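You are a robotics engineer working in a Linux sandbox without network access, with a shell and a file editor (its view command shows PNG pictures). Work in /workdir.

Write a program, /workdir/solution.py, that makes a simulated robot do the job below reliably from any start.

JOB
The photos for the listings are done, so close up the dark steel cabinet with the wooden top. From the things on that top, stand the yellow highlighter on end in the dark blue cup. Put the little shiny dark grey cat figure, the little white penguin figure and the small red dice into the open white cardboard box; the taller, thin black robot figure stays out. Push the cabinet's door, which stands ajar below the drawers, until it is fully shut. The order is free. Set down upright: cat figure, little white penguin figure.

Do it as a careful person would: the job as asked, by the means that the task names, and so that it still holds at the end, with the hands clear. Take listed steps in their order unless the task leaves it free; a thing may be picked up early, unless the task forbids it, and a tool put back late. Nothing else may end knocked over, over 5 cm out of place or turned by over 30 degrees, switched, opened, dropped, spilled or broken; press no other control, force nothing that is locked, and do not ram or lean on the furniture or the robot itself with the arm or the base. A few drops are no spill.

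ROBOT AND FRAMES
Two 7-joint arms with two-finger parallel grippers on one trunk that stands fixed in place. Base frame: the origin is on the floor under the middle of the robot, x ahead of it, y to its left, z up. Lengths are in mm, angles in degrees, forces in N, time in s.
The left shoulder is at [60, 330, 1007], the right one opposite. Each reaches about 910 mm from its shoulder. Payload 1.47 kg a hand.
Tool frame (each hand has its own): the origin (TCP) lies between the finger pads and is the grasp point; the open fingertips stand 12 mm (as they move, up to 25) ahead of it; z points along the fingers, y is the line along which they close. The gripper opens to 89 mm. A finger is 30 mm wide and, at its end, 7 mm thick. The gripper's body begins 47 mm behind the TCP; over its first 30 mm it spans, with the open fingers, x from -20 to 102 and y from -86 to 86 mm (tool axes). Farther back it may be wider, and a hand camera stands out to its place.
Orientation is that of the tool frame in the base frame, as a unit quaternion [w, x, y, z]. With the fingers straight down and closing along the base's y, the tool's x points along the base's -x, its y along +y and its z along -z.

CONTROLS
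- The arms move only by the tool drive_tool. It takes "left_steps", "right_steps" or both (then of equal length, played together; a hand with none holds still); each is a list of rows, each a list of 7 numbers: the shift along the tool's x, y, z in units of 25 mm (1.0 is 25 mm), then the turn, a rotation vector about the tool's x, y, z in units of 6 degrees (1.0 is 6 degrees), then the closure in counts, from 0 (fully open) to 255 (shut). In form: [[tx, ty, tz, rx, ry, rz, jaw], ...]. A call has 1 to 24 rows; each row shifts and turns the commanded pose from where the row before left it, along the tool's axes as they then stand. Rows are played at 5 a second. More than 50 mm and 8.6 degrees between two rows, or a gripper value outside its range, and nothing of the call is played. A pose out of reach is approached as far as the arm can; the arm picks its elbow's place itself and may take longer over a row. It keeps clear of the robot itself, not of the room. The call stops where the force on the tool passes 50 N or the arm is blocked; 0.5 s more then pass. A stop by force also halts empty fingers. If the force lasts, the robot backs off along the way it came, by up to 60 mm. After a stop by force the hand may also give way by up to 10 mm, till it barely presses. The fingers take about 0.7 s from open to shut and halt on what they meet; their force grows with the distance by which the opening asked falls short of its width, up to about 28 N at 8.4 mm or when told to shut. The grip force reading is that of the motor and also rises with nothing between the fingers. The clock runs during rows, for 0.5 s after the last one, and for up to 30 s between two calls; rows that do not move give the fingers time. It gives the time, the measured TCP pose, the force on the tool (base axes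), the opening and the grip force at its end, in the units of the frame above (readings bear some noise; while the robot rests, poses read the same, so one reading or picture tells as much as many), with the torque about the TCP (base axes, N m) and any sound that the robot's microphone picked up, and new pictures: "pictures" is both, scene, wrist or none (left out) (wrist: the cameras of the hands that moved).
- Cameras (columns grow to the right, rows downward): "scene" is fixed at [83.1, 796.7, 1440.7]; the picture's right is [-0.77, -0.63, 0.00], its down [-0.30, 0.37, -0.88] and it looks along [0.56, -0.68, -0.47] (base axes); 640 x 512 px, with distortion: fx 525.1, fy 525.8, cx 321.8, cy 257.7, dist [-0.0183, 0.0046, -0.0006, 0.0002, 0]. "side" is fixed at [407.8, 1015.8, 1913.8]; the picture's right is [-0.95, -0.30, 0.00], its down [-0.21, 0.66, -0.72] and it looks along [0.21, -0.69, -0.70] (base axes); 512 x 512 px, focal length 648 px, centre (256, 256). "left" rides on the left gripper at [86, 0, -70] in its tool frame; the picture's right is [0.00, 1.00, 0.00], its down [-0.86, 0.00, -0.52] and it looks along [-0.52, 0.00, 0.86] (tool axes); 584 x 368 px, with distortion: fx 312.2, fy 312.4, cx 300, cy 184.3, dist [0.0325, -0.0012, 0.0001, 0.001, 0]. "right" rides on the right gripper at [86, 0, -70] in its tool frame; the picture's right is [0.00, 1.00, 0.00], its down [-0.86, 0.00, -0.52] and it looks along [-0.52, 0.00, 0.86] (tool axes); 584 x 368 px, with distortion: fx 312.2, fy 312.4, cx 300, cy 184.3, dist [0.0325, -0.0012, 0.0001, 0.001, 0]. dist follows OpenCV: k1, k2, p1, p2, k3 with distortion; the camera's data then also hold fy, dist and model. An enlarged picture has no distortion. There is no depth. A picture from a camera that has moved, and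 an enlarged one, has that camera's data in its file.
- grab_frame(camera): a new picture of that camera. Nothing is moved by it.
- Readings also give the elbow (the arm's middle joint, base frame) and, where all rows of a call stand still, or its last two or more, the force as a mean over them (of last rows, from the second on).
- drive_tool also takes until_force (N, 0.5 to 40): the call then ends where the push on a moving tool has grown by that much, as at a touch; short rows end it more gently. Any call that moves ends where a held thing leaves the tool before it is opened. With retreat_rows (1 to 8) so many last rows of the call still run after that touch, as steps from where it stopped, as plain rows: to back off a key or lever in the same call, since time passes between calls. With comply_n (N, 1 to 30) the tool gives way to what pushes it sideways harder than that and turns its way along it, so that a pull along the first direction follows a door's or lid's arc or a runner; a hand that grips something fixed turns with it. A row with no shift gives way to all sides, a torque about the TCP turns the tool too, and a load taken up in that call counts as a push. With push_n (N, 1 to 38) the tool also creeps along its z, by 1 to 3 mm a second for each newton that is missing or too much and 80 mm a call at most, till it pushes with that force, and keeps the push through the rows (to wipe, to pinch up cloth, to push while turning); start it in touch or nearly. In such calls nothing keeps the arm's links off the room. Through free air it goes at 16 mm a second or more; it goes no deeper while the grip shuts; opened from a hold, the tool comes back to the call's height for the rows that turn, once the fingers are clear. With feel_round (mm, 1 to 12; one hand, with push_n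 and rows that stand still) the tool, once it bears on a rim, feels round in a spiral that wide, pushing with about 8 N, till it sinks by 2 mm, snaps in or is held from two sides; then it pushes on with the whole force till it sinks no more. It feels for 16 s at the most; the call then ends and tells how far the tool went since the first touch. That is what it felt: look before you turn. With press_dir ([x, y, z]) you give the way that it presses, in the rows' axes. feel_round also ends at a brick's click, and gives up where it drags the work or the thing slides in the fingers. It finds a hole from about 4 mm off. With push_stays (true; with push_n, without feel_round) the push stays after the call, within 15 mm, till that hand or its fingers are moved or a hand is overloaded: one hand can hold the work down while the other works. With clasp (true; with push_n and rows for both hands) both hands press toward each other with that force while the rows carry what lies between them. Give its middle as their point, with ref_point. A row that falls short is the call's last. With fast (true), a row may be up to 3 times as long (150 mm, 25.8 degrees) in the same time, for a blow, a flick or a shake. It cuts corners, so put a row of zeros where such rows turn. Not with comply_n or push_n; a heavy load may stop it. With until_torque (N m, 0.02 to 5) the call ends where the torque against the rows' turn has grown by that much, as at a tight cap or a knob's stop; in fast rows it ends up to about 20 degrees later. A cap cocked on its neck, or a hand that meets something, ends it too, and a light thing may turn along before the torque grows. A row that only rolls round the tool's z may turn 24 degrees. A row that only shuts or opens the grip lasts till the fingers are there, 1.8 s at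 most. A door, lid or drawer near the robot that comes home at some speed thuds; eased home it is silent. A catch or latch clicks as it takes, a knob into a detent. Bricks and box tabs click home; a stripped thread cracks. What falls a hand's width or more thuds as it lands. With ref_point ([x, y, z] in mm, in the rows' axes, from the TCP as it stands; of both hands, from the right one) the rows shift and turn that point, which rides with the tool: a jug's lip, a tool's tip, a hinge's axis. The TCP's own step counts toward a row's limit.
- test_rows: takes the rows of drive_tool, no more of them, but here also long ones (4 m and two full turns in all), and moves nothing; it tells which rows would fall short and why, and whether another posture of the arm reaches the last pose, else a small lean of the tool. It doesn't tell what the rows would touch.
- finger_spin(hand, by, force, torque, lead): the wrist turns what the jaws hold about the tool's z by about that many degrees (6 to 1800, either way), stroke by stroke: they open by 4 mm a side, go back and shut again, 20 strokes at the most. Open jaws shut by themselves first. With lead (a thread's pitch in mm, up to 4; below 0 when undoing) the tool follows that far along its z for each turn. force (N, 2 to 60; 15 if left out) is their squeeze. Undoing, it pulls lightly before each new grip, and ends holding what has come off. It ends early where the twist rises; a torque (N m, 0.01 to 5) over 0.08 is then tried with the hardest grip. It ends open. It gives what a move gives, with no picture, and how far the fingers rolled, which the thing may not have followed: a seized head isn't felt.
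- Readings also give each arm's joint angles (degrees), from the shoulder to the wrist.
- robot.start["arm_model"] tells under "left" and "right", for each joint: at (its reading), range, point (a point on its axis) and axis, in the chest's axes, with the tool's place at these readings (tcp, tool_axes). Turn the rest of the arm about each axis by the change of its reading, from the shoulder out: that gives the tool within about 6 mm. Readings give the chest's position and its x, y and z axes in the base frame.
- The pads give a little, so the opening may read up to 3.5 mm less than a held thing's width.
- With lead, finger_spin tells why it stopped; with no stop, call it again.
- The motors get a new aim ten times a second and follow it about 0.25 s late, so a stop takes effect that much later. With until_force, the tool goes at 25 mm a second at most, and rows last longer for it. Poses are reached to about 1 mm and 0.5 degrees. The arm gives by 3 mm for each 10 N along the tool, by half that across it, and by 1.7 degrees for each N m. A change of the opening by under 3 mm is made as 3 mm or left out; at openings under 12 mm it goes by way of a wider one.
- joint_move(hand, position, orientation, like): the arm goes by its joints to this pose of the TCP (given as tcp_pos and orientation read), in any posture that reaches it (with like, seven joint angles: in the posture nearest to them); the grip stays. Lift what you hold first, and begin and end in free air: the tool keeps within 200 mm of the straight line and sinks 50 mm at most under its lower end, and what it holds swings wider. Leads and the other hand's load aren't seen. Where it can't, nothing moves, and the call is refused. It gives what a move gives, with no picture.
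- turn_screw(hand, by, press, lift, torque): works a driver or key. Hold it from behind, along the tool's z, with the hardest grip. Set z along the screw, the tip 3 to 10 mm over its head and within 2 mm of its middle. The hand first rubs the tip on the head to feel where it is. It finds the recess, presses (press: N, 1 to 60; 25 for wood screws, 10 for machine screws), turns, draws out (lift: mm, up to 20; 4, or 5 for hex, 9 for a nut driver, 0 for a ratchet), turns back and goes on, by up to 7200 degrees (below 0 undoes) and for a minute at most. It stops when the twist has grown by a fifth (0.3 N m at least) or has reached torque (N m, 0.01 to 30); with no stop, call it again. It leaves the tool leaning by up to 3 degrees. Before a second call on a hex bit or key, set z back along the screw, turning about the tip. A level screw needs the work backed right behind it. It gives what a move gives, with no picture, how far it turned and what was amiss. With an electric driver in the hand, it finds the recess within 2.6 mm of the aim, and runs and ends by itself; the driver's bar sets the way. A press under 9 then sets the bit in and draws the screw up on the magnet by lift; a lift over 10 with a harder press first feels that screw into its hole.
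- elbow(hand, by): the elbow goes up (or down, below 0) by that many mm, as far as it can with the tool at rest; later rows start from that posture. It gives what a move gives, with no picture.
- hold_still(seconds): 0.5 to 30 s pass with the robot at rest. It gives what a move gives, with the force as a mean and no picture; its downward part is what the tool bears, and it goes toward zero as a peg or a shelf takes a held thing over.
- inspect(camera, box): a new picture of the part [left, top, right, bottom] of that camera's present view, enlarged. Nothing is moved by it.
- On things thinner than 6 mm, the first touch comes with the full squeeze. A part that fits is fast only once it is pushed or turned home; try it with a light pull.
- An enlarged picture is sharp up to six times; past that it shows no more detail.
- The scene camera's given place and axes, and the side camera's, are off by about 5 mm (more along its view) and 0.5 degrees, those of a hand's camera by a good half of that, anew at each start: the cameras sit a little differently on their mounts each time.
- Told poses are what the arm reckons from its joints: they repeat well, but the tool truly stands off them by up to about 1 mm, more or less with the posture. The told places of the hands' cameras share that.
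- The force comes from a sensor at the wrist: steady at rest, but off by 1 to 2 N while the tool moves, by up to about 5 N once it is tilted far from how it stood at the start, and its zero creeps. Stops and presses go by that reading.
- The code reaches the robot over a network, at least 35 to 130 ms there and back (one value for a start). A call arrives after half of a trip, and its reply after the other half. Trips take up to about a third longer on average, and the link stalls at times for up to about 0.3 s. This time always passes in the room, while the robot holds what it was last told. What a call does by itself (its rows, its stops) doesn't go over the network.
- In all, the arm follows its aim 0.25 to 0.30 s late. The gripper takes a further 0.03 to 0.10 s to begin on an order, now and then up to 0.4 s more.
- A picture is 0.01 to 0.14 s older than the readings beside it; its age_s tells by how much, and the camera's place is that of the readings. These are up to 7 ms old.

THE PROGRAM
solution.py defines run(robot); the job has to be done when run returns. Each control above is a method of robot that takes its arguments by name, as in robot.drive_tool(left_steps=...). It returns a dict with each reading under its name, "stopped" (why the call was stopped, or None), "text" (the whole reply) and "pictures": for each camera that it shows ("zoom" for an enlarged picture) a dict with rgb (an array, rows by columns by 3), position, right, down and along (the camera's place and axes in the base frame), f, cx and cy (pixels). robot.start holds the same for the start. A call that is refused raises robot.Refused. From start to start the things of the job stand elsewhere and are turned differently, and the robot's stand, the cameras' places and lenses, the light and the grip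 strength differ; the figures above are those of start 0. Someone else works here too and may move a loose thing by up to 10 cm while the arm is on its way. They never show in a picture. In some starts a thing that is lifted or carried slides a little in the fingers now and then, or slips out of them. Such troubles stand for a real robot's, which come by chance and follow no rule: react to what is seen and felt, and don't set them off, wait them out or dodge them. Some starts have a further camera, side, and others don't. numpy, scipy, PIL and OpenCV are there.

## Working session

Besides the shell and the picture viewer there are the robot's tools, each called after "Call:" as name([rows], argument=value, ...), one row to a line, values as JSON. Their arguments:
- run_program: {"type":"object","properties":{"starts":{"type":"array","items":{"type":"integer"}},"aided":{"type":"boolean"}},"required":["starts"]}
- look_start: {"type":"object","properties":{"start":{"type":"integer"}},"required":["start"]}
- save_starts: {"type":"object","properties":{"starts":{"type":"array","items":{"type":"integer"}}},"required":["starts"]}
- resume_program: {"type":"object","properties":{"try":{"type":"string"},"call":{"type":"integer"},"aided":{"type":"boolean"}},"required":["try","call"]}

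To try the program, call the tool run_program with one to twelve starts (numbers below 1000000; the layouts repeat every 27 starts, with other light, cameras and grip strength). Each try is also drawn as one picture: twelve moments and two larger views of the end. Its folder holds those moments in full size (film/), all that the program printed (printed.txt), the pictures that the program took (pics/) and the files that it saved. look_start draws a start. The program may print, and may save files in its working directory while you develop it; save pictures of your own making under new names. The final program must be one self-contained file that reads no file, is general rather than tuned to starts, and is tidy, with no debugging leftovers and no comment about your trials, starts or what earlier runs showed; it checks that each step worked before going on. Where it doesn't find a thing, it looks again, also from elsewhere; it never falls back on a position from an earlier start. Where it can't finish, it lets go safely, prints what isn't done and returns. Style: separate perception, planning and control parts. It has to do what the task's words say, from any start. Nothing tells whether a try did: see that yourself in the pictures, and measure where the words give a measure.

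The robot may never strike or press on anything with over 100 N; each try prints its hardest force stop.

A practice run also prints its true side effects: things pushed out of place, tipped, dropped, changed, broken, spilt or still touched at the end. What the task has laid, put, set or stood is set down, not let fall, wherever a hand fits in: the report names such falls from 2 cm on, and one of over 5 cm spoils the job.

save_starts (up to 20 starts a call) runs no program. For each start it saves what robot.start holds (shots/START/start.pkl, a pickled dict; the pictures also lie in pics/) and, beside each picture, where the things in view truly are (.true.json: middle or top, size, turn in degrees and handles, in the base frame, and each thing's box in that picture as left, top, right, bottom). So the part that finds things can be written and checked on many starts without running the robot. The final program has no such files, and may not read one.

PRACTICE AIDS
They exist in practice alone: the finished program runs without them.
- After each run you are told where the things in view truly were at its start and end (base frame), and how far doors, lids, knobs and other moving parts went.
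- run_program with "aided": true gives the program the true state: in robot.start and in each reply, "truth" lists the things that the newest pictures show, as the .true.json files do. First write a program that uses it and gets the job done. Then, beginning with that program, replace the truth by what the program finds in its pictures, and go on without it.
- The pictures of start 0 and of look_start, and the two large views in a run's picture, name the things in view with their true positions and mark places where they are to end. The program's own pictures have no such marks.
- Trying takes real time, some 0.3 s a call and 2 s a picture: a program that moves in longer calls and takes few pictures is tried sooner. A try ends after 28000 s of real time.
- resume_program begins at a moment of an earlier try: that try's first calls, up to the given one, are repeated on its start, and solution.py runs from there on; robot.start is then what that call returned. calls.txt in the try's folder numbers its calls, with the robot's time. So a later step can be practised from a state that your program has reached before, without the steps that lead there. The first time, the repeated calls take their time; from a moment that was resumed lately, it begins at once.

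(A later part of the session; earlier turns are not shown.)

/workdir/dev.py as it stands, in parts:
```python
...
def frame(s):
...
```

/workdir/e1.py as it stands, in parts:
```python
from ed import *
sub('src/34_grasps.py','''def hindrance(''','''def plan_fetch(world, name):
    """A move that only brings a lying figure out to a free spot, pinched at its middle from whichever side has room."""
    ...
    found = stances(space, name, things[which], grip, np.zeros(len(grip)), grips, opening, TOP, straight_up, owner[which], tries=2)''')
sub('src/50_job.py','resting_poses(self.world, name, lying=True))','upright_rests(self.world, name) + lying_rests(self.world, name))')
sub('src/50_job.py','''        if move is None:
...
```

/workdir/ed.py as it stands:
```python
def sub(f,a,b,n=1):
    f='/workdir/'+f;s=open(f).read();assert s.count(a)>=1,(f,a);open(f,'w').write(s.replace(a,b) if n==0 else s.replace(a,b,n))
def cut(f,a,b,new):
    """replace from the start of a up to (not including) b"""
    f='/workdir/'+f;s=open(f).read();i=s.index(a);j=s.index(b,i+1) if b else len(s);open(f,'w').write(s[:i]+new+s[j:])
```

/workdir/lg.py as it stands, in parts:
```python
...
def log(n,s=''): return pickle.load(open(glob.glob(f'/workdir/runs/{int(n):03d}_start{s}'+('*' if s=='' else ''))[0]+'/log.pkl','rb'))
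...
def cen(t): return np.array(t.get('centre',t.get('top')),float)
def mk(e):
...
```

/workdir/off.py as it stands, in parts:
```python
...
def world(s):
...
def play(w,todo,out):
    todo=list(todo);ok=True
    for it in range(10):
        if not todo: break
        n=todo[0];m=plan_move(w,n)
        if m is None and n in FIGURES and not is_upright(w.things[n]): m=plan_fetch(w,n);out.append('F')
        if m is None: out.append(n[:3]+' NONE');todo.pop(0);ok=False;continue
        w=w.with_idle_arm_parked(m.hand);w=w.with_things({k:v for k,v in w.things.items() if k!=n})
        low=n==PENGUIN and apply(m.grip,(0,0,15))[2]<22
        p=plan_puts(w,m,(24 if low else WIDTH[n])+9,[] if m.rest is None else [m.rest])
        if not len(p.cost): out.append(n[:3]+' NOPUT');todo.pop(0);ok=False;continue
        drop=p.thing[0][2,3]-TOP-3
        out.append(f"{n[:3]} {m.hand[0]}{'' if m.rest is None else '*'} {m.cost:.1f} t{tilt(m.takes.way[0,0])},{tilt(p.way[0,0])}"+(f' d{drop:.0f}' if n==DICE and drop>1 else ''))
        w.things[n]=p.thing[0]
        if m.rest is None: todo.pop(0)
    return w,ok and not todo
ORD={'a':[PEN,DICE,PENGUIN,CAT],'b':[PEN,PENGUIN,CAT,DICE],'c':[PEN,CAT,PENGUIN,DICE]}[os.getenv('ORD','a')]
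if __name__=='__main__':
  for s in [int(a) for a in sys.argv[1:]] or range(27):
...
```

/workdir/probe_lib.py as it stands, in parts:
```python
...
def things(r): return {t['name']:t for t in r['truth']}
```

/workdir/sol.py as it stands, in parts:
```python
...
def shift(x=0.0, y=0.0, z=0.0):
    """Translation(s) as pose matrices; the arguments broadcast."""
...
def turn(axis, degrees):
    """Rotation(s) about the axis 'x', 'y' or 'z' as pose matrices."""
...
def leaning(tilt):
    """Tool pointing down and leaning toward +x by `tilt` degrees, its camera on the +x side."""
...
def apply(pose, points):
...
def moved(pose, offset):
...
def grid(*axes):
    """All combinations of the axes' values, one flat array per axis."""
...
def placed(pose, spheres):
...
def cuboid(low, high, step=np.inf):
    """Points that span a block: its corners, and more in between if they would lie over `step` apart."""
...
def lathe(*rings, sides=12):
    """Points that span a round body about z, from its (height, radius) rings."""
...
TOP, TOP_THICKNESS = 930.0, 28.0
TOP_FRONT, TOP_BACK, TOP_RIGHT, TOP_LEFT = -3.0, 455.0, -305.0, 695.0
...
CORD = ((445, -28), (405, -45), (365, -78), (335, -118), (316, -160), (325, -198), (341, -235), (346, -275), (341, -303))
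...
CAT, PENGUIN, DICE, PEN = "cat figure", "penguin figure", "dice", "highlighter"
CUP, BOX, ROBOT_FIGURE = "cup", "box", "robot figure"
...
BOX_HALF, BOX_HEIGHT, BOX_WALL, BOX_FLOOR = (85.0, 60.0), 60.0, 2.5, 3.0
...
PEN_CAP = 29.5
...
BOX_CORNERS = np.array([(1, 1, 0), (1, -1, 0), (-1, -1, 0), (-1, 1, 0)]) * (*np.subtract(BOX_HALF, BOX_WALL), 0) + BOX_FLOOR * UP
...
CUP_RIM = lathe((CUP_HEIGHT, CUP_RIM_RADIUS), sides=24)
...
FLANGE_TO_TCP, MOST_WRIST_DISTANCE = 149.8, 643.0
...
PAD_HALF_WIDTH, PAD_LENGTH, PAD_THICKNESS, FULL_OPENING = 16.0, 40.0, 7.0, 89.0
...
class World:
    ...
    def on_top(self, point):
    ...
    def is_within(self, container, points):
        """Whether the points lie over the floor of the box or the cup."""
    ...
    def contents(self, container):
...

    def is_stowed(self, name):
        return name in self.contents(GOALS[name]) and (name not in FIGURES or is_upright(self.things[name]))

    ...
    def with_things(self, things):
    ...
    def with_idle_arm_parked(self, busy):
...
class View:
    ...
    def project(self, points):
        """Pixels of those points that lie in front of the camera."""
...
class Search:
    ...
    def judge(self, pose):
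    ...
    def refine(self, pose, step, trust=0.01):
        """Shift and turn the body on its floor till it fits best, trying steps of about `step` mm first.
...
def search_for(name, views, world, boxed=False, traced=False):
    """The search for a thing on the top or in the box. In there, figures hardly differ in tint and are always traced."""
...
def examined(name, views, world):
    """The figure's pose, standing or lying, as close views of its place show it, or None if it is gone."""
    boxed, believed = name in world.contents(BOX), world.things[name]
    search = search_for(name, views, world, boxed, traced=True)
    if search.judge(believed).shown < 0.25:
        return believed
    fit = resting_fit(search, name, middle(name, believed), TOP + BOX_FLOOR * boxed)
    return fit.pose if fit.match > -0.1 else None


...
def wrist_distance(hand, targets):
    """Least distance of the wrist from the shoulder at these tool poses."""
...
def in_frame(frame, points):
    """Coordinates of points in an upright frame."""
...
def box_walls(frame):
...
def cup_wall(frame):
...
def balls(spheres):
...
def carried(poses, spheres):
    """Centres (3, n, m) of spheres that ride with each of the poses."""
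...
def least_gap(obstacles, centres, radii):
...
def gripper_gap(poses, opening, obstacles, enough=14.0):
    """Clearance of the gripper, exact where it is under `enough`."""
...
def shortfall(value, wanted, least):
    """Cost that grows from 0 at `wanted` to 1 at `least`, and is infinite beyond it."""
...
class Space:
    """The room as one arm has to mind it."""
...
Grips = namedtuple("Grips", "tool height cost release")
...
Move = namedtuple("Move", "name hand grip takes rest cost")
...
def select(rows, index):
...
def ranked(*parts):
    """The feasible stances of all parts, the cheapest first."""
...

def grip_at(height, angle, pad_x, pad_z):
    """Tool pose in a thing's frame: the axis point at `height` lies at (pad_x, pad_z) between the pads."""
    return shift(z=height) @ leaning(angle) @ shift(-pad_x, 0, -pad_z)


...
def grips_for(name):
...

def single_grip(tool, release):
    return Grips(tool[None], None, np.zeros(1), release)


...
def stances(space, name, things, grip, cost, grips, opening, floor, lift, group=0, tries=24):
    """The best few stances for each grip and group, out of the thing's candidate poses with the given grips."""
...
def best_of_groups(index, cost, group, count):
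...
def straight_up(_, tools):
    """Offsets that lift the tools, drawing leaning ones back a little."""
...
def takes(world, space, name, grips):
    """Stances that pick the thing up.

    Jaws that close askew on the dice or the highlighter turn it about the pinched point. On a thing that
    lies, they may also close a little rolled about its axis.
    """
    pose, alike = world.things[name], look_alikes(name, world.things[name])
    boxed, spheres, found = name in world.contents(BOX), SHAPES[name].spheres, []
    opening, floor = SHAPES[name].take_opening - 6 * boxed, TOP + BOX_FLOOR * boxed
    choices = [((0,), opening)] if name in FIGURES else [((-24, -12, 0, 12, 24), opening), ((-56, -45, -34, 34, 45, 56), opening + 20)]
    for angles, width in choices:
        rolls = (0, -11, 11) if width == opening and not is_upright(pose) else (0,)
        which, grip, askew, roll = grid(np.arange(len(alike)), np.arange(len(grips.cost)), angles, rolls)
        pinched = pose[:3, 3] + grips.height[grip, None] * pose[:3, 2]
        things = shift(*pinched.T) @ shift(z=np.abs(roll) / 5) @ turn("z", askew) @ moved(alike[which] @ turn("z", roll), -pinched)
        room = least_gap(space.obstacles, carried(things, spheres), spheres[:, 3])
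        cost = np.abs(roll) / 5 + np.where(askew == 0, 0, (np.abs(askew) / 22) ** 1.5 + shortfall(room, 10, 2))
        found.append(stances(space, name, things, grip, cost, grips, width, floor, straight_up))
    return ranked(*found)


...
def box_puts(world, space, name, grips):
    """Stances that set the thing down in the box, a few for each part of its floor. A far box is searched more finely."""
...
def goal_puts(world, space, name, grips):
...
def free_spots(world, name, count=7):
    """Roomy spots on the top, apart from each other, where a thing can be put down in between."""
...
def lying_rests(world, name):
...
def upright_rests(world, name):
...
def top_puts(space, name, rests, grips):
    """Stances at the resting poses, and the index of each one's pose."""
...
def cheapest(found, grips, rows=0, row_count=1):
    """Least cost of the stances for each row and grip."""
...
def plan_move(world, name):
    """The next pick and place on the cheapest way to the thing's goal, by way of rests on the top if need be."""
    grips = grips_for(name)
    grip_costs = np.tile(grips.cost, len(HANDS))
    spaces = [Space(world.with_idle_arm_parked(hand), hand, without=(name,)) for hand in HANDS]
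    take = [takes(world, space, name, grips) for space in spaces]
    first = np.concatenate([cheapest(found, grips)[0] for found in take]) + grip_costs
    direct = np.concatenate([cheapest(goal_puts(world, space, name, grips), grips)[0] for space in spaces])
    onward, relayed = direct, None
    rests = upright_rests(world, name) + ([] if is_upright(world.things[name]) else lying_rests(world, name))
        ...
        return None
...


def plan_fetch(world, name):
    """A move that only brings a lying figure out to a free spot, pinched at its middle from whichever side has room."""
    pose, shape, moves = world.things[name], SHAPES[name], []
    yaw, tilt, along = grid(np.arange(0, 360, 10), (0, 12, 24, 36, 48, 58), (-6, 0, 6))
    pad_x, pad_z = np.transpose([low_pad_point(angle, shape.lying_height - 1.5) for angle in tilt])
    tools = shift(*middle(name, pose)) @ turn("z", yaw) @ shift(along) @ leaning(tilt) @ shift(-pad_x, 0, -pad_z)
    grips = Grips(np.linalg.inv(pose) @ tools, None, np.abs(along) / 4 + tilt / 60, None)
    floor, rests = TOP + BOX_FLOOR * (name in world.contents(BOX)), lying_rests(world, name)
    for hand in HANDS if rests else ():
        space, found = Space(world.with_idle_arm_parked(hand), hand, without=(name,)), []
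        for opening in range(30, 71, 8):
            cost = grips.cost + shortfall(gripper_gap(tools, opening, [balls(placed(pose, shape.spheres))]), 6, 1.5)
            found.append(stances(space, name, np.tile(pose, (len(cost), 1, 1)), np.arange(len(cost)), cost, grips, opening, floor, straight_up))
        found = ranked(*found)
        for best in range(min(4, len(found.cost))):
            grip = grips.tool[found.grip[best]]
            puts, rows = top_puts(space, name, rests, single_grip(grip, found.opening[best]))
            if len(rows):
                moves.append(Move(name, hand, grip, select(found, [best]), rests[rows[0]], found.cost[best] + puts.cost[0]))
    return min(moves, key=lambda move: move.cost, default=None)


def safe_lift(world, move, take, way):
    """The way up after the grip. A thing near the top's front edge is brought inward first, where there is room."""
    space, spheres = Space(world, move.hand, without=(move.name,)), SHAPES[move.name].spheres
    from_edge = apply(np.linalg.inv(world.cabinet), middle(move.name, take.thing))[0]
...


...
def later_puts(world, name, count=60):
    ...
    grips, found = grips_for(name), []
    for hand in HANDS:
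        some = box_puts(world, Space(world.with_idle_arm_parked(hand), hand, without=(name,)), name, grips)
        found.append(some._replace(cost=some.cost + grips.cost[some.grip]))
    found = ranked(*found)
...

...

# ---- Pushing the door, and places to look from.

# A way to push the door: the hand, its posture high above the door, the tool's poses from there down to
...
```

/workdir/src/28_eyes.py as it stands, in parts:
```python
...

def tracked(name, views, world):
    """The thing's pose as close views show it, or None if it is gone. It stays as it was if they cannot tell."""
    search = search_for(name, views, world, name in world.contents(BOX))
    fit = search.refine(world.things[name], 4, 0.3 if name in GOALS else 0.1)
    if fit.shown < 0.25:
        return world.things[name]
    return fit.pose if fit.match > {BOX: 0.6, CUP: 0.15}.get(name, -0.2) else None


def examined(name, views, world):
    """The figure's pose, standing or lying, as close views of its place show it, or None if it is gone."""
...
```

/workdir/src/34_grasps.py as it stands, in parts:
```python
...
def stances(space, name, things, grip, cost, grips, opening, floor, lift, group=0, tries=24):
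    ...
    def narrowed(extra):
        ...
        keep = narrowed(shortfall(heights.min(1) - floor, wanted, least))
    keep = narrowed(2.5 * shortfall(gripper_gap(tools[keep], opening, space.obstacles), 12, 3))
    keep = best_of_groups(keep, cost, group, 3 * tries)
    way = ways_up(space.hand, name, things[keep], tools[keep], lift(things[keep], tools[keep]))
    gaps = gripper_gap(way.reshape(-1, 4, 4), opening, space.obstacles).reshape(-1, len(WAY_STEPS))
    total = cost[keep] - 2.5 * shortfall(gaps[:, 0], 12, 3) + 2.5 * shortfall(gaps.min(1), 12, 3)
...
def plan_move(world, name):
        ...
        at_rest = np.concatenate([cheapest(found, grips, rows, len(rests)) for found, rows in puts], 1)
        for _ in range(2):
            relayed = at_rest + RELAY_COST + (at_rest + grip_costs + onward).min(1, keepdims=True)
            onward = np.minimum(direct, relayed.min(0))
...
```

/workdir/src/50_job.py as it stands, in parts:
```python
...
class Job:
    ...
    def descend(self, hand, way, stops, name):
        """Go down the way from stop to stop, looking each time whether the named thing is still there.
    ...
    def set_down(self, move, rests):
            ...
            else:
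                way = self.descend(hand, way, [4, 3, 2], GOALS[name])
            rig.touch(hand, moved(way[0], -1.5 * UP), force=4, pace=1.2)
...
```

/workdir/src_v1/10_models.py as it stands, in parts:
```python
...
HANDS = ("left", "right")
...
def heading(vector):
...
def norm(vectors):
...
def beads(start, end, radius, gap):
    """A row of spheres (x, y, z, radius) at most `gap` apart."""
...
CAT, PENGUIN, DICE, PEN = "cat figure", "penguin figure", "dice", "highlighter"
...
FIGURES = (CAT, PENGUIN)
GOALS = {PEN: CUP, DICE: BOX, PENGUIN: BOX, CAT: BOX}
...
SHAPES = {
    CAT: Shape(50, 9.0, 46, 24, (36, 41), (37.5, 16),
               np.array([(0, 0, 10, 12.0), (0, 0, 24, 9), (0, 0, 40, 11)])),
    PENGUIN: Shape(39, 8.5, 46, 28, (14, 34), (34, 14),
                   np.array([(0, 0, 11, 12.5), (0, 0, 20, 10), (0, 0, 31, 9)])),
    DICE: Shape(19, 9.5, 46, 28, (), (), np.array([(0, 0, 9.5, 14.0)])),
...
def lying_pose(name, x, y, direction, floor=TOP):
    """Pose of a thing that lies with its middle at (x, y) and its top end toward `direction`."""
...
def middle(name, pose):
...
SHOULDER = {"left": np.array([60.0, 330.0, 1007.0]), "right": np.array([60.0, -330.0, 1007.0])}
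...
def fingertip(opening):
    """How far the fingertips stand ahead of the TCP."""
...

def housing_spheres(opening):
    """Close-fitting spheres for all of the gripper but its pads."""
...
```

View /workdir/v/a.png

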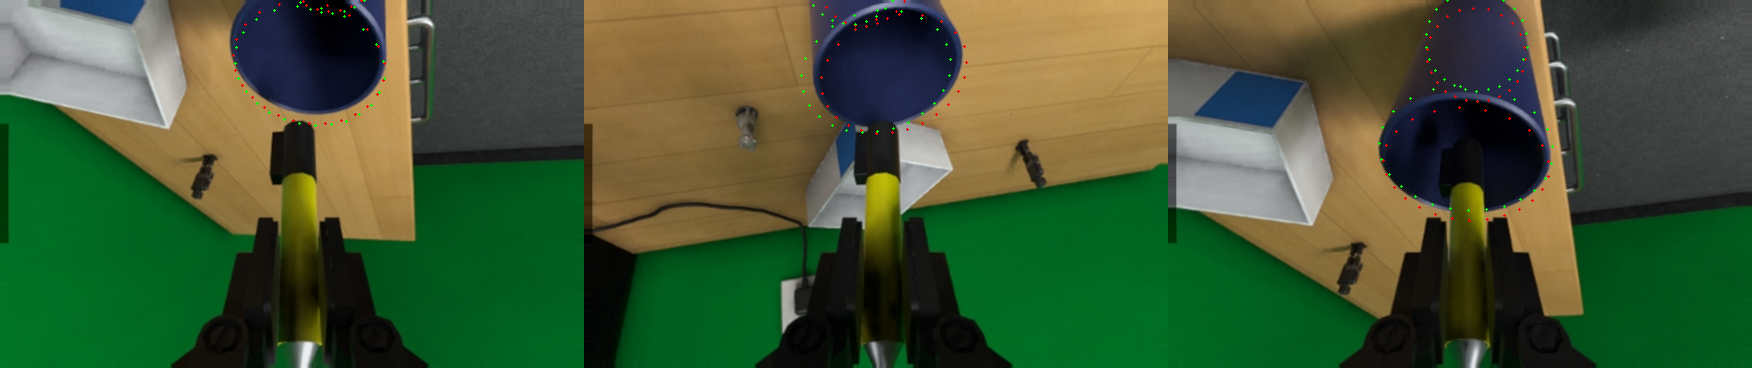

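```bash
cd /workdir && python3 - <<'E'
from lg import *
L=log(17,64);ims=[]
p,R,a=dev.frame(64%27);cab=shift(*p)@turn('z',a)
for e in L['views']:
    if e['call'] in (54,66,80,88,89,90,91,92):
        v=mk(e);c=cen(e['truth'][CUP]);b=e['truth'][BOX];print(e['call'],e['camera'],(v.position-e['picture']['position'])@v.axes.T)
        im=v.rgb.astype(np.uint8).copy()
        P=np.r_[apply(shift(c[0],c[1],TOP),np.r_[CUP_RIM,lathe((0,35),sides=24)]),apply(shift(*cen(b)[:2],TOP)@turn('z',b['yaw']),cuboid((-85,-60,0),(85,60,60))),
           apply(cab,cuboid((TOP_BACK,TOP_RIGHT,TOP),(TOP_BACK,TOP_LEFT,TOP),50)),apply(cab,cuboid((TOP_FRONT,TOP_RIGHT,TOP),(TOP_FRONT,TOP_LEFT,TOP),50)),[cen(e['truth'][CAT])]]
        for p in v.project(P): cv2.circle(im,tuple(int(x) for x in p),1,(255,0,0),-1)
        ims.append(cv2.resize(im,None,fx=1.4,fy=1.4))
cv2.imwrite('v/a.png',np.vstack([np.hstack(ims[:2]),np.hstack(ims[2:4])])[...,::-1])
E
```

```text
54 right [-0.  -1.5 -0. ]
66 right [-0.  -1.5  0. ]
80 right [ 0.  -1.5 -0. ]Traceback (most recent call last):
  File "<stdin>", line 12, in <module>
    return _nx.concatenate(arrs, 0, dtype=dtype, casting=casting)
           ~~~~~~~~~~~~~~~^^^^^^^^^^^^^^^^^^^^^^^^^^^^^^^^^^^^^^^
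ValueError: all the input array dimensions except for the concatenation axis must match exactly, but along dimension 1, the array at index 0 has size 1636 and the array at index 1 has size 818
```

View /workdir/v/a.png

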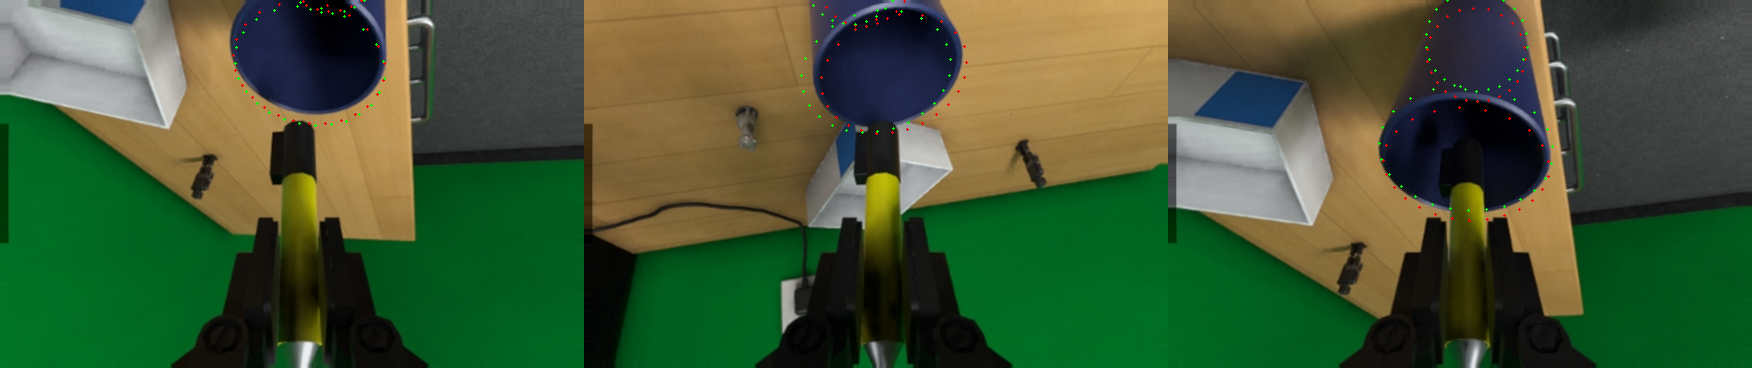

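```bash
cd /workdir && python3 - <<'E'
from lg import *
L=log(17,64);ims=[]
p,R,a=dev.frame(64%27);cab=shift(*p)@turn('z',a)
for e in L['views']:
    if e['call'] in (54,66):
        v=mk(e);c=cen(e['truth'][CUP]);b=e['truth'][BOX]
        im=cv2.resize(v.rgb.astype(np.uint8),None,fx=1.6,fy=1.6)
        P=np.r_[apply(shift(c[0],c[1],TOP),np.r_[CUP_RIM,lathe((0,35),sides=24)]),apply(shift(*cen(b)[:2],TOP)@turn('z',b['yaw']),cuboid((-85,-60,0),(85,60,60))),
           apply(cab,cuboid((TOP_BACK,TOP_RIGHT,TOP),(TOP_BACK,TOP_LEFT,TOP),50)),apply(cab,cuboid((TOP_FRONT,TOP_RIGHT,TOP),(TOP_FRONT,TOP_LEFT,TOP),50)),[cen(e['truth'][CAT])]]
        for col,off in (((255,0,0),(0,-1.5,0)),((0,255,255),(0,1.5,4))):
            v.position=e['picture']['position']+np.array(off)@v.axes
            for p in v.project(P): cv2.circle(im,tuple(int(1.6*x+.8) for x in p),2,col,-1)
        ims.append(im)
cv2.imwrite('v/a.png',np.hstack(ims)[...,::-1])
E
```

```text
(no output)
```

View /workdir/v/a.png

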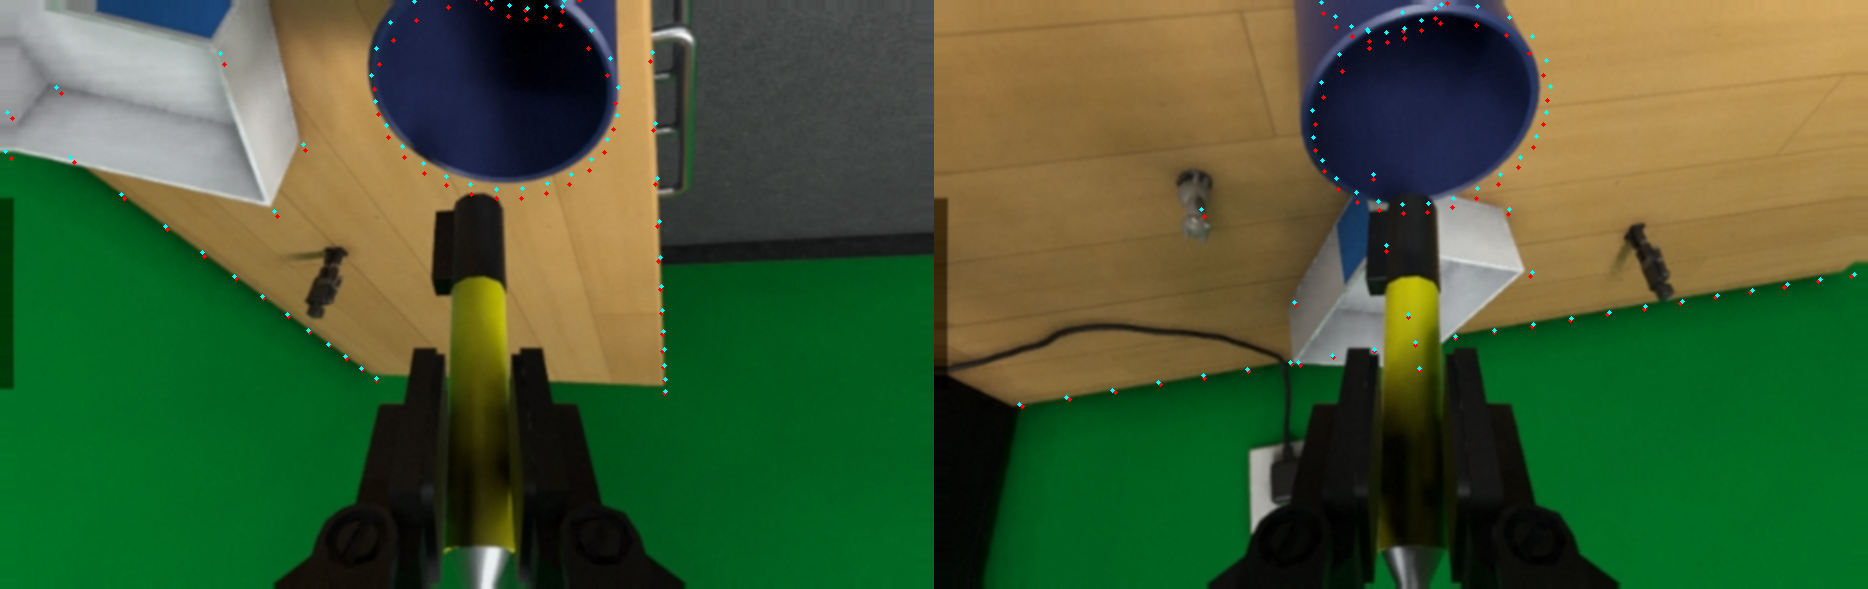

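```bash
cd /workdir && python3 - <<'E'
from ed import *
sub('src/10_models.py','''def housing_spheres(opening):''','''def closing_spheres(opening):
    """Spheres that fill the room which the pads sweep as they shut."""
    tip, y = fingertip(opening), opening / 2 - 5
    return np.concatenate([beads((x, -y, tip - z), (x, y, tip - z), 5, 8) for x, z in product((-10, 10), (5, 20))])


def housing_spheres(opening):''')
sub('src/34_grasps.py','''    keep = narrowed(2.5 * shortfall(gripper_gap(tools[keep], opening, space.obstacles), 12, 3))
''','''    keep = narrowed(2.5 * shortfall(gripper_gap(tools[keep], opening, space.obstacles), 12, 3))
    swept = closing_spheres(opening)
    keep = keep[least_gap(space.obstacles, carried(tools[keep], swept), swept[:, 3]) > 2]
''')
cut('src/28_eyes.py','def tracked(','def examined(','''def tracked(name, views, world):
    """The thing's pose as close views show it, or None if it is gone. It stays as it was if they cannot tell."""
    search, believed = search_for(name, views, world, name in world.contents(BOX)), world.things[name]
    if search.judge(believed).shown < 0.25:
        return believed
    fit = search.refine(believed, 4, 0.3 if name in GOALS else 0.1)
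    return fit.pose if fit.shown > 0.1 and fit.match > {BOX: 0.6, CUP: 0.15}.get(name, -0.2) else None


''')
sub('src/50_job.py','way = self.descend(hand, way, [4, 3, 2], GOALS[name])','way = self.descend(hand, way, [4, 3], GOALS[name])')
E
python3 build.py lib; cat > mc.py <<'E'
from off import *
# mc.py near|way|box seed count [thing]: a dropped thing slides till it touches something
def scenario(mode,seed,k,only=None):
    R=np.random.default_rng([seed,k])
    s=int(R.integers(27));w=world(s);n=[PEN,DICE,PENGUIN,CAT][R.integers(4)] if mode!='box' else FIGURES[R.integers(2)]
    if only: n=[x for x in GOALS if x.startswith(only)][0]
    w,_=play(w,ORD[1:ORD.index(n)] if n!=PEN else [],[])
    if n!=PEN: del w.things[PEN]
    sp=Space(w,'left',without=(n,));S=SHAPES[n].spheres;gap=lambda p:least_gap(sp.obstacles,carried(p[None],S),S[:,3]-1.5)[0]
    for t in range(200):
        c=middle(n,w.things[n])[:2]+R.normal(size=2)*15
        if mode=='way': c=c+R.uniform(0.2,1)*(w.things[GOALS[n]][:2,3]-c)
        if mode=='box': c=apply(w.things[BOX],(*R.uniform(-1,1,2)*(60,40),0))[:2]
        yaw=R.uniform(0,360);mk=lambda c,yaw:shift(*c,TOP)@turn('z',yaw) if n==DICE else lying_pose(n,*c,yaw,TOP+3*(mode=='box'))
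        if gap(mk(c,yaw))<0 or w.is_within(BOX,(*c,0))!=(mode=='box') or w.is_within(CUP,(*c,0)): continue
        a=R.uniform(0,6.3);d=np.array([np.cos(a),np.sin(a)])
        for step in range(int(R.exponential(60 if n==PEN else 35))):
            for dy in (0,2,-2):
                if gap(mk(c+d,yaw+dy))>=0: c,yaw=c+d,yaw+dy;break
            else: break
        if w.on_top((*c,0)): break
    w.things[n]=mk(c,yaw);return s,w,n
if __name__=='__main__':
  mode,seed,count=sys.argv[1],int(sys.argv[2]),int(sys.argv[3]);res={}
  for k in range(count):
    s,w,n=scenario(mode,seed,k,sys.argv[4] if len(sys.argv)>4 else None);p=w.things[n];c=middle(n,p)[:2];S=SHAPES[n].spheres;sp=Space(w,'left',without=(n,))
    out=[];t=time.time();_,ok=play(w,[n],out)
    res.setdefault(n,[]).append(ok)
    if not ok or any(o in 'FN' for o in out):
        I=np.linalg.inv(w.cabinet);d=lambda o:least_gap([o],carried(p[None],S),S[:,3])[0]
        print('ok  ' if ok else 'FAIL',k,s,n[:3],apply(I,(*c,0))[:2].round(),f"dir{heading((I@p)[:3,2]):.0f} reach",[int(norm(np.r_[c,TOP]-SHOULDER[h])) for h in HANDS],f"box{d(box_walls(w.things[BOX])):.0f} cup{d(cup_wall(w.things[CUP])):.0f} any{least_gap(sp.obstacles,carried(p[None],S),S[:,3])[0]:.0f}",' | '.join(out)[:130],flush=True)
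  print({n[:3]:f'{sum(v)}/{len(v)}' for n,v in res.items()})
E
export OMP_NUM_THREADS=1; (timeout 560 python3 mc.py way 1 70 high > v/o0.txt &  timeout 560 python3 mc.py near 2 70 > v/o1.txt; wait); cat v/o0.txt v/o1.txt
```

```text
FAIL 0 12 hig [105. -48.] dir119 reach [723, 595] box175 cup5 any5 hig NONE
FAIL 4 16 hig [128. -36.] dir-11 reach [421, 971] box124 cup137 any-1 hig NONE
FAIL 11 24 hig [259. -52.] dir-124 reach [805, 859] box33 cup5 any5 hig NONE
FAIL 14 23 hig [ 44. 136.] dir-176 reach [355, 987] box6 cup-1 any-1 hig NONE
FAIL 20 9 hig [214. 101.] dir23 reach [508, 1109] box8 cup1 any-1 hig NONE
FAIL 38 9 hig [218.  53.] dir159 reach [507, 1091] box-1 cup65 any-1 hig NONE
FAIL 47 24 hig [253. -82.] dir-73 reach [810, 840] box78 cup18 any18 hig NONE
FAIL 52 19 hig [194. -34.] dir20 reach [756, 787] box156 cup-1 any-1 hig NONE
FAIL 53 24 hig [321. -67.] dir-92 reach [868, 908] box38 cup89 any4 hig NONE
FAIL 54 25 hig [154. 101.] dir-10 reach [572, 1197] box62 cup-1 any-1 hig NONE
FAIL 61 1 hig [42. 38.] dir3 reach [589, 700] box210 cup-1 any-1 hig NONE
FAIL 62 3 hig [120. -24.] dir-73 reach [459, 1036] box-1 cup40 any-1 hig NONE
FAIL 66 12 hig [136.  17.] dir29 reach [708, 647] box77 cup-1 any-1 hig NONE
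FAIL 69 6 hig [246. 124.] dir0 reach [821, 816] box-1 cup28 any-1 hig NONE
{'hig': '56/70'}
ok   2 13 cat [ 210. -251.] dir-136 reach [938, 714] box301 cup471 any31 F | cat r* 0.6 t36,36 | cat l* 15.3 t20,20 | cat r* 10.9 t60,-30 | cat l 2.7 t41,41
ok   48 1 pen [ 201. -195.] dir96 reach [837, 733] box261 cup265 any87 F | pen r* 0.6 t36,36 | pen l* 13.0 t48,-42 | pen l 3.1 t55,55
FAIL 56 1 dic [75. 50.] dir0 reach [615, 733] box212 cup-1 any-1 dic NONE
FAIL 57 14 cat [ 277. -160.] dir-70 reach [908, 879] box180 cup358 any19 F | cat r* 2.3 t58,58 | F | cat l* 0.4 t24,24 | F | cat l* 0.4 t24,24 | F | cat l* 0.4 t24,24 | F | cat l* 0.4 t24,24 | F | cat l*
{'dic': '13/14', 'cat': '19/20', 'pen': '17/17', 'hig': '19/19'}
```

```bash
cd /workdir && OMP_NUM_THREADS=1 python3 - <<'E'
from mc import *
s,w,n=scenario('near',2,57)
print(w.cabinet[:2,3],{k:apply(np.linalg.inv(w.cabinet),v[:3,3])[:2].round().tolist() for k,v in w.things.items()})
print([ (apply(np.linalg.inv(w.cabinet),p)[:2].round().tolist(),[int(norm(p-SHOULDER[h])) for h in HANDS]) for p in free_spots(w,n)])
grips=grips_for(n);spaces=[Space(w.with_idle_arm_parked(h),h,without=(n,)) for h in HANDS]
for sp in spaces:
    d=cheapest(goal_puts(w,sp,n,grips),grips)[0];print(sp.hand,'direct',np.flatnonzero(np.isfinite(d)),d[np.isfinite(d)])
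    for nm,rests in (('up',upright_rests(w,n)),('ly',lying_rests(w,n))):
        f,rows=top_puts(sp,n,rests,grips);c=cheapest(f,grips,rows,len(rests)).min(0);print(nm,{int(i):round(c[i],1) for i in np.flatnonzero(np.isfinite(c))})
E
```

```text
[609. 120.] {'cat figure': [269.0, -137.0], 'cup': [102.0, 222.0], 'box': [299.0, 138.0], 'robot figure': [291.0, 330.0], 'dice': [304.0, 160.0], 'penguin figure': [266.0, 153.0]}
[([150.0, -40.0], [744, 812]), ([150.0, -120.0], [775, 775]), ([150.0, 40.0], [721, 855]), ([150.0, -200.0], [812, 744]), ([210.0, -80.0], [814, 846]), ([210.0, 0.0], [789, 884]), ([210.0, -160.0], [846, 814])]
left direct [ 6  7  8  9 10 11 12 13] [3.4 2.8 1.9 1.5 2.  1.8 1.8 0.9]
up {2: np.float64(0.3), 3: np.float64(0.4), 4: np.float64(0.0), 5: np.float64(0.0), 6: np.float64(0.0), 7: np.float64(0.0), 8: np.float64(0.0), 9: np.float64(0.0), 10: np.float64(0.0), 11: np.float64(0.0), 12: np.float64(0.0), 13: np.float64(0.0), 15: np.float64(0.0), 17: np.float64(0.0), 24: np.float64(0.0), 26: np.float64(0.0)}
ly {14: np.float64(0.0), 15: np.float64(0.0), 16: np.float64(0.3), 17: np.float64(0.1), 20: np.float64(0.0), 21: np.float64(0.0), 22: np.float64(0.0), 23: np.float64(0.0), 24: np.float64(0.0), 25: np.float64(0.0), 26: np.float64(0.0), 27: np.float64(0.0), 28: np.float64(0.0), 29: np.float64(0.0), 30: np.float64(0.1), 31: np.float64(0.3), 34: np.float64(0.0), 35: np.float64(0.0), 36: np.float64(0.0), 37: np.float64(0.0), 38: np.float64(0.0), 39: np.float64(0.0), 40: np.float64(0.0), 41: np.float64(0.0)}
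right direct [] []
up {4: np.float64(1.4), 5: np.float64(1.5), 6: np.float64(0.7), 7: np.float64(0.7), 8: np.float64(0.1), 9: np.float64(0.1), 10: np.float64(0.0), 11: np.float64(0.0), 12: np.float64(0.0), 13: np.float64(0.0), 15: np.float64(0.0), 17: np.float64(0.0), 24: np.float64(0.0), 26: np.float64(0.8)}
ly {14: np.float64(0.2), 15: np.float64(0.0), 17: np.float64(1.4), 20: np.float64(1.1), 22: np.float64(0.1), 23: np.float64(0.3), 24: np.float64(0.0), 25: np.float64(0.0), 26: np.float64(0.0), 27: np.float64(0.0), 28: np.float64(0.0), 29: np.float64(0.2), 30: np.float64(1.6), 31: np.float64(3.3), 34: np.float64(3.3), 35: np.float64(1.3), 36: np.float64(0.3), 37: np.float64(0.1), 38: np.float64(0.0), 39: np.float64(0.0), 40: np.float64(0.0), 41: np.float64(0.0)}
```

```bash
cd /workdir && python3 - <<'E'
from ed import *
cut('src/34_grasps.py','def plan_fetch(','def safe_lift(','''def plan_fetch(world, name):
    """A move that only brings a lying figure out to where the usual grips fit, pinched from whichever side has room."""
    pose, shape, moves = world.things[name], SHAPES[name], []
    spaces, rests = lone_spaces(world, name), lying_rests(world, name)
    rests = [rests[row] for row in set().union(*(top_puts(space, name, rests, grips_for(name))[1] for space in spaces if rests))]
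    yaw, tilt, along = grid(np.arange(0, 360, 10), (0, 12, 24, 36, 48, 58), (-6, 0, 6))
    tools = shift(*middle(name, pose)) @ turn("z", yaw) @ shift(along) @ low_grip(tilt, shape.lying_height - 1.5)
    grips, index = Grips(np.linalg.inv(pose) @ tools, None, np.abs(along) / 4 + tilt / 60, None), np.arange(len(tools))
    for space in spaces if rests else ():
        found = []
        for opening in range(30, 71, 8):
            cost = grips.cost + shortfall(gripper_gap(tools, opening, [balls(placed(pose, shape.spheres))]), 6, 1.5)
            found.append(stances(space, name, np.tile(pose, (len(tools), 1, 1)), index, cost, grips, opening,
                                 world.floor_under(name), straight_up))
        found = ranked(*found)
        for best in np.sort(best_of_groups(np.arange(len(found.cost)), found.cost, yaw[found.grip], 1))[:8]:
            grip = grips.tool[found.grip[best]]
            puts, rows = top_puts(space, name, rests, single_grip(grip, found.opening[best]))
            if len(rows):
                cost = found.cost[best] + puts.cost[0]
                moves.append(Move(name, space.hand, grip, select(found, [best]), rests[rows[0]], cost))
    return min(moves, key=lambda move: move.cost, default=None)


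''')
cut('src/34_grasps.py','def grip_at(','def single_grip(','''def low_grip(tilt, height):
    """Leaning tool poses that have the origin in the middle of the pads, `height` above their lowest corner."""
    c, s = np.cos(np.radians(tilt)), np.abs(np.sin(np.radians(tilt)))
    ahead = (np.minimum(height * c / np.maximum(s, 1e-6), (2 * PAD_HALF_WIDTH - height * s) / c) - height * s / c) / 2
    x = (PAD_HALF_WIDTH - height * s - ahead * c) * np.where(tilt < 0, -1, 1)
    return leaning(tilt) @ shift(x, 0, height * c - ahead * s - fingertip(16))


def grips_for(name):
    shape, grips, tilts = SHAPES[name], [], (0, 15, 25, 34, 41, 48, 55)
    for tilt, rise in product(tilts, (0, 4.5) if name == DICE else ()):
        grips.append((shift(z=9.5 + rise) @ low_grip(tilt, 8.0), 9.5, rise / 5 + 0.4 * (tilt / 45) ** 2))
    for tilt, (rank, height) in product(tilts, enumerate(shape.standing_holds)):
        tool = shift(z=height) @ leaning(tilt) @ shift(8 * min(1, tilt / 25), 0, 8 - fingertip(16))
        grips.append((tool, height, 0.33 * rank + 0.4 * (tilt / 45) ** 2))
    for height, tilt, side in product(shape.lying_holds, (-38, -20, 0, 20, 35, 48, 60), (-90, 90)):
        tool = shift(z=height) @ turn("y", -side) @ low_grip(tilt, shape.lying_height - 1.0)
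        cost = 2.0 * (height < PEN_CAP) if name == PEN else 1.0 + 1.5 * (tilt < -30) + 4.0 * (height > shape.length / 2)
        grips.append((tool, height, cost))
    return Grips(*map(np.array, zip(*grips)), shape.release_opening)


''')
sub('src/34_grasps.py','''    spaces = [Space(world.with_idle_arm_parked(hand), hand, without=(name,)) for hand in HANDS]
    take =''','''    spaces = lone_spaces(world, name)
    take =''')
sub('src/34_grasps.py','''    for hand in HANDS:
        some = box_puts(world, Space(world.with_idle_arm_parked(hand), hand, without=(name,)), name, grips)
''','''    for space in lone_spaces(world, name):
        some = box_puts(world, space, name, grips)
''')
sub('src/34_grasps.py','''    opening, floor = SHAPES[name].take_opening - 6 * boxed, TOP + BOX_FLOOR * boxed
''','''    opening, floor = SHAPES[name].take_opening - 6 * boxed, world.floor_under(name)
''')
sub('src/34_grasps.py','''def low_grip(''','''def lone_spaces(world, name):
    """The room for each arm as it goes for the named thing, with the other arm parked."""
    return [Space(world.with_idle_arm_parked(hand), hand, without=(name,)) for hand in HANDS]


def low_grip(''')
sub('src/20_world.py','''    def is_stowed(''','''    def floor_under(self, name):
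        return TOP + BOX_FLOOR * (name in self.contents(BOX))

    def is_stowed(''')
sub('src/28_eyes.py','TOP + BOX_FLOOR * boxed)\n    return fit.pose if fit.match > -0.1','world.floor_under(name))\n    return fit.pose if fit.match > -0.1')
sub('src/36_door.py','# ---- Pushing the door, and places to look from.\n','''# ---- Pushing things and the door, and places to look from.

# A way to push a thing along its floor: the hand, its posture above the start, and the tool's poses:
# above the start, at the start, at the end and above the end.
Nudge = namedtuple("Nudge", "hand posture way")


def nudges(world, name):
    """Straight pushes with the back of a shut finger, the most promising first: cost, push and the thing's pose after it."""
    pose, spheres = world.things[name], SHAPES[name].spheres
    centre, body = middle(name, pose), placed(pose, spheres)
    yaw, side, tilt, aside, stand_off, length = grid(heading(pose[:3, 2]) + np.arange(0, 360, 15), (-90, 90),
                                                     (-40, -20, 0, 20, 40, 55), (-9, 0, 9), (18, 28), (25, 45, 70, 100))
    frame = shift(*centre[:2], world.floor_under(name) + 8.5) @ turn("z", yaw)
    along, across, _ = carried(np.linalg.inv(frame), body)
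    in_line = np.abs(across - aside[:, None]) < PAD_HALF_WIDTH + body[:, 3]
    behind = np.where(in_line, body[:, 3] - along, 0).max(1) + stand_off
    start = frame @ shift(-behind, aside) @ turn("z", side) @ low_grip(tilt, 6.0)
    ahead, rise = frame[:, :3, 0], straight_up(None, start)
    end = moved(start, (length + stand_off - 10)[:, None] * ahead)
    way = np.stack([moved(start, rise), start, end, moved(end, rise)], 1)
    slid = [moved(np.tile(pose, (len(yaw), 1, 1)), (fraction * length)[:, None] * ahead) for fraction in np.linspace(0, 1, 6)]
    from_edge = [in_frame(world.cabinet, carried(poses, spheres))[0].min(1) for poses in (slid[0], slid[-1])]
    housing = housing_spheres(0)
    cost = length / 100 + np.abs(aside) / 20 + shortfall(from_edge[1] - np.minimum(from_edge[0], 90), 0, -30)
    cost += shortfall((carried(start, housing)[2] - housing[:, 3]).min(1) - world.floor_under(name), 8, 3)
    cost += shortfall(gripper_gap(start, 0, [balls(body)]), 4, 1)
    found = []
    for space in lone_spaces(world, name):
        room = np.array([least_gap(space.obstacles, carried(poses, spheres), spheres[:, 3]) for poses in slid])
        freest = np.min([obstacle(carried(slid[-1], spheres)) for obstacle in space.obstacles], 0).max(1)
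        reach = np.max([wrist_distance(space.hand, way[:, stop]) for stop in range(4)], 0)
        total = cost + shortfall(room.min(0) - np.minimum(room[0], 5), 0, -2.5) + 4 * shortfall(freest, 80, 20)
        total += shortfall(-reach, -590, -MOST_WRIST_DISTANCE)
        keep, least = np.flatnonzero(np.isfinite(total)), np.full(len(total), 14.0)
        for stop, fraction in product(range(3), (0, 0.15, 0.3, 0.5, 0.7, 0.85)):
            poses = moved(way[keep, stop], fraction * (way[keep, stop + 1] - way[keep, stop])[:, :3, 3])
            least[keep] = np.minimum(least[keep], gripper_gap(poses, 0, space.obstacles))
            keep = keep[least[keep] > 2]
        total += 2 * shortfall(least, 10, 2)
        keep = best_of_groups(keep, total, np.round(yaw) * 1000 + length, 3)
        extra, postures, _ = space.postures(*way[keep].transpose(1, 0, 2, 3))
        for i in best_of_groups(np.flatnonzero(np.isfinite(extra)), total[keep] + extra, np.round(yaw[keep]) * 1000 + length[keep], 1):
            found.append((total[keep[i]] + extra[i], Nudge(space.hand, postures[i], way[keep[i]]), slid[-1][keep[i]]))
    return sorted(found, key=lambda option: option[0])


def plan_nudge(world, name):
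    """A push that brings a hemmed-in thing out to where it can be taken, or None."""
    for _, nudge, pose in nudges(world, name)[:6]:
        if plan_move(world.with_things({**world.things, name: pose}), name):
            return nudge._replace()
    return None

''')
sub('src/36_door.py','return nudge._replace()','return nudge')
sub('off.py',"        if m is None: out.append(n[:3]+' NONE')","""        if m is None:
            u=plan_nudge(w,n)
            if u:
                p=[p for _,v,p in nudges(w,n) if np.allclose(v.way,u.way)][0];out+=['N',f"{u.hand[0]} t{tilt(u.way[1])} by {(p-w.things[n])[:2,3].round()}"];w.things[n]=p;continue
        if m is None: out.append(n[:3]+' NONE')""")
E
python3 build.py lib; python3 - <<'E'
import importlib.util,glob,numpy as np
old={};exec(''.join(open(f).read() for f in sorted(glob.glob('/workdir/src_v1/*.py'))),old)
import sol
for n in sol.GOALS: print(n,np.abs(old['grips_for'](n).tool-sol.grips_for(n).tool).max())
E
cat > t36.py <<'E'
from mc import *
for k in map(int,sys.argv[3:]):
    s,w,n=scenario(sys.argv[1],int(sys.argv[2]),k,'high' if sys.argv[1]=='way' else None);out=[];t=time.time();_,ok=play(w,[n],out);print(k,s,ok,' | '.join(out)[:170],f'{time.time()-t:.0f}s',flush=True)
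E
export OMP_NUM_THREADS=1; (timeout 560 python3 t36.py way 1 0 4 11 14 20 38 47 52 > v/o0.txt 2>&1 &  (timeout 400 python3 t36.py way 1 53 54 61 62 66 69; timeout 160 python3 t36.py near 2 2 48 56 57) > v/o1.txt 2>&1; wait); cat v/o0.txt v/o1.txt
```

```text
highlighter 1.4210854715202004e-14
dice 0.0
penguin figure 7.105427357601002e-15
cat figure 7.105427357601002e-15
0 12 True N | l t55 by [ 12. -22.] | hig r* 9.6 t20,20 | hig l 3.2 t60,-22 6s
4 16 True N | l t0 by [21. 14.] | hig l* 6.8 t20,20 | hig l 2.1 t60,-14 5s
11 24 False hig NONE 1s
14 23 False hig NONE 1s
20 9 False hig NONE 2s
38 9 False hig NONE 1s
47 24 False hig NONE 1s
52 19 False hig NONE 1s
53 24 False hig NONE 1s
54 25 True N | l t20 by [ 19. -16.] | hig l 4.7 t60,-18 3s
61 1 True N | r t-40 by [-25.  -1.] | hig l 5.4 t60,-18 3s
62 3 False hig NONE 3s
66 12 True N | l t55 by [-22. -12.] | hig r 8.1 t61,-18 3s
69 6 False hig NONE 1s
2 13 True F | cat r* 0.6 t36,36 | cat l* 15.3 t20,20 | cat r* 10.9 t60,-30 | cat l 2.7 t41,41 3s
48 1 True F | pen r* 0.6 t36,36 | pen l* 13.0 t48,-42 | pen l 3.1 t55,55 4s
56 1 False dic NONE 1s
57 14 False F | cat r* 2.3 t58,58 | F | cat l* 0.4 t24,24 | F | cat l* 0.4 t24,24 | F | cat l* 0.4 t24,24 | F | cat l* 0.4 t24,24 | F | cat l* 0.4 t24,24 | F | cat l* 0.4 t24,24 | F  22s
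```

```bash
cd /workdir && python3 - <<'E'
from ed import *
sub('src/34_grasps.py','        for _ in range(2):\n            relayed','        for _ in range(4):\n            relayed')
E
python3 build.py lib; cat > t37.py <<'E'
from mc import *
def draw(w,n,label):
    I=np.linalg.inv(w.cabinet);im=np.full((420,560,3),255,np.uint8)
    px=lambda p:(int(330-0.75*apply(I,p)[1]),int(380-0.75*apply(I,p)[0]))
    cv2.polylines(im,[np.array([px(apply(w.cabinet,p)) for p in ((0,-305,0),(455,-305,0),(455,695,0),(0,695,0))])],True,(0,0,0))
    cv2.polylines(im,[np.array([px(apply(w.cabinet,(*p,0))) for p in CORD])],False,(0,0,0))
    for k,p in w.things.items():
        col=(0,0,255) if k==n else (120,120,120)
        if k==BOX: cv2.polylines(im,[np.array([px(c) for c in apply(p,BOX_CORNERS)])],True,col,2)
        elif k==CUP: cv2.circle(im,px(p[:3,3]),27,(255,0,0),2)
        else:
            for s in placed(p,SHAPES[k].spheres): cv2.circle(im,px(s[:3]),int(.75*s[3]),col,-1)
            if k==n: cv2.circle(im,px(p[:3,3]),4,(0,0,0),-1)
    c=middle(n,w.things[n])
    for h in HANDS: cv2.line(im,px(c+0.3*(SHOULDER[h]-c)),px(SHOULDER[h]),(0,160,0))
    cv2.putText(im,label+str([int(norm(c-SHOULDER[h])) for h in HANDS]),(5,18),0,0.55,(0,0,0));return im
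if __name__=='__main__':
    ims=[]
    for a in sys.argv[1:]:
        mode,seed,k,*only=a.split(':');s,w,n=scenario(mode,int(seed),int(k),only[0] if only else None);ims.append(draw(w,n,f'{k} L{s} {n[:3]} n{len(nudges(w,n))} '))
    while len(ims)%3: ims.append(ims[0]*0)
    cv2.imwrite('v/a.png',np.vstack([np.hstack(ims[i:i+3]) for i in range(0,len(ims),3)]))
E
export OMP_NUM_THREADS=1; python3 t36.py near 2 57 & python3 t37.py $(for k in 11 14 20 38 47 52 53 62 69; do echo way:1:$k:high; done); wait
```

```text
57 14 False F | cat r* 2.3 t58,58 | F | cat l* 0.4 t24,24 | F | cat l* 0.4 t24,24 | F | cat l* 0.4 t24,24 | F | cat l* 0.4 t24,24 | F | cat l* 0.4 t24,24 | F | cat l* 0.4 t24,24 | F  23s
```

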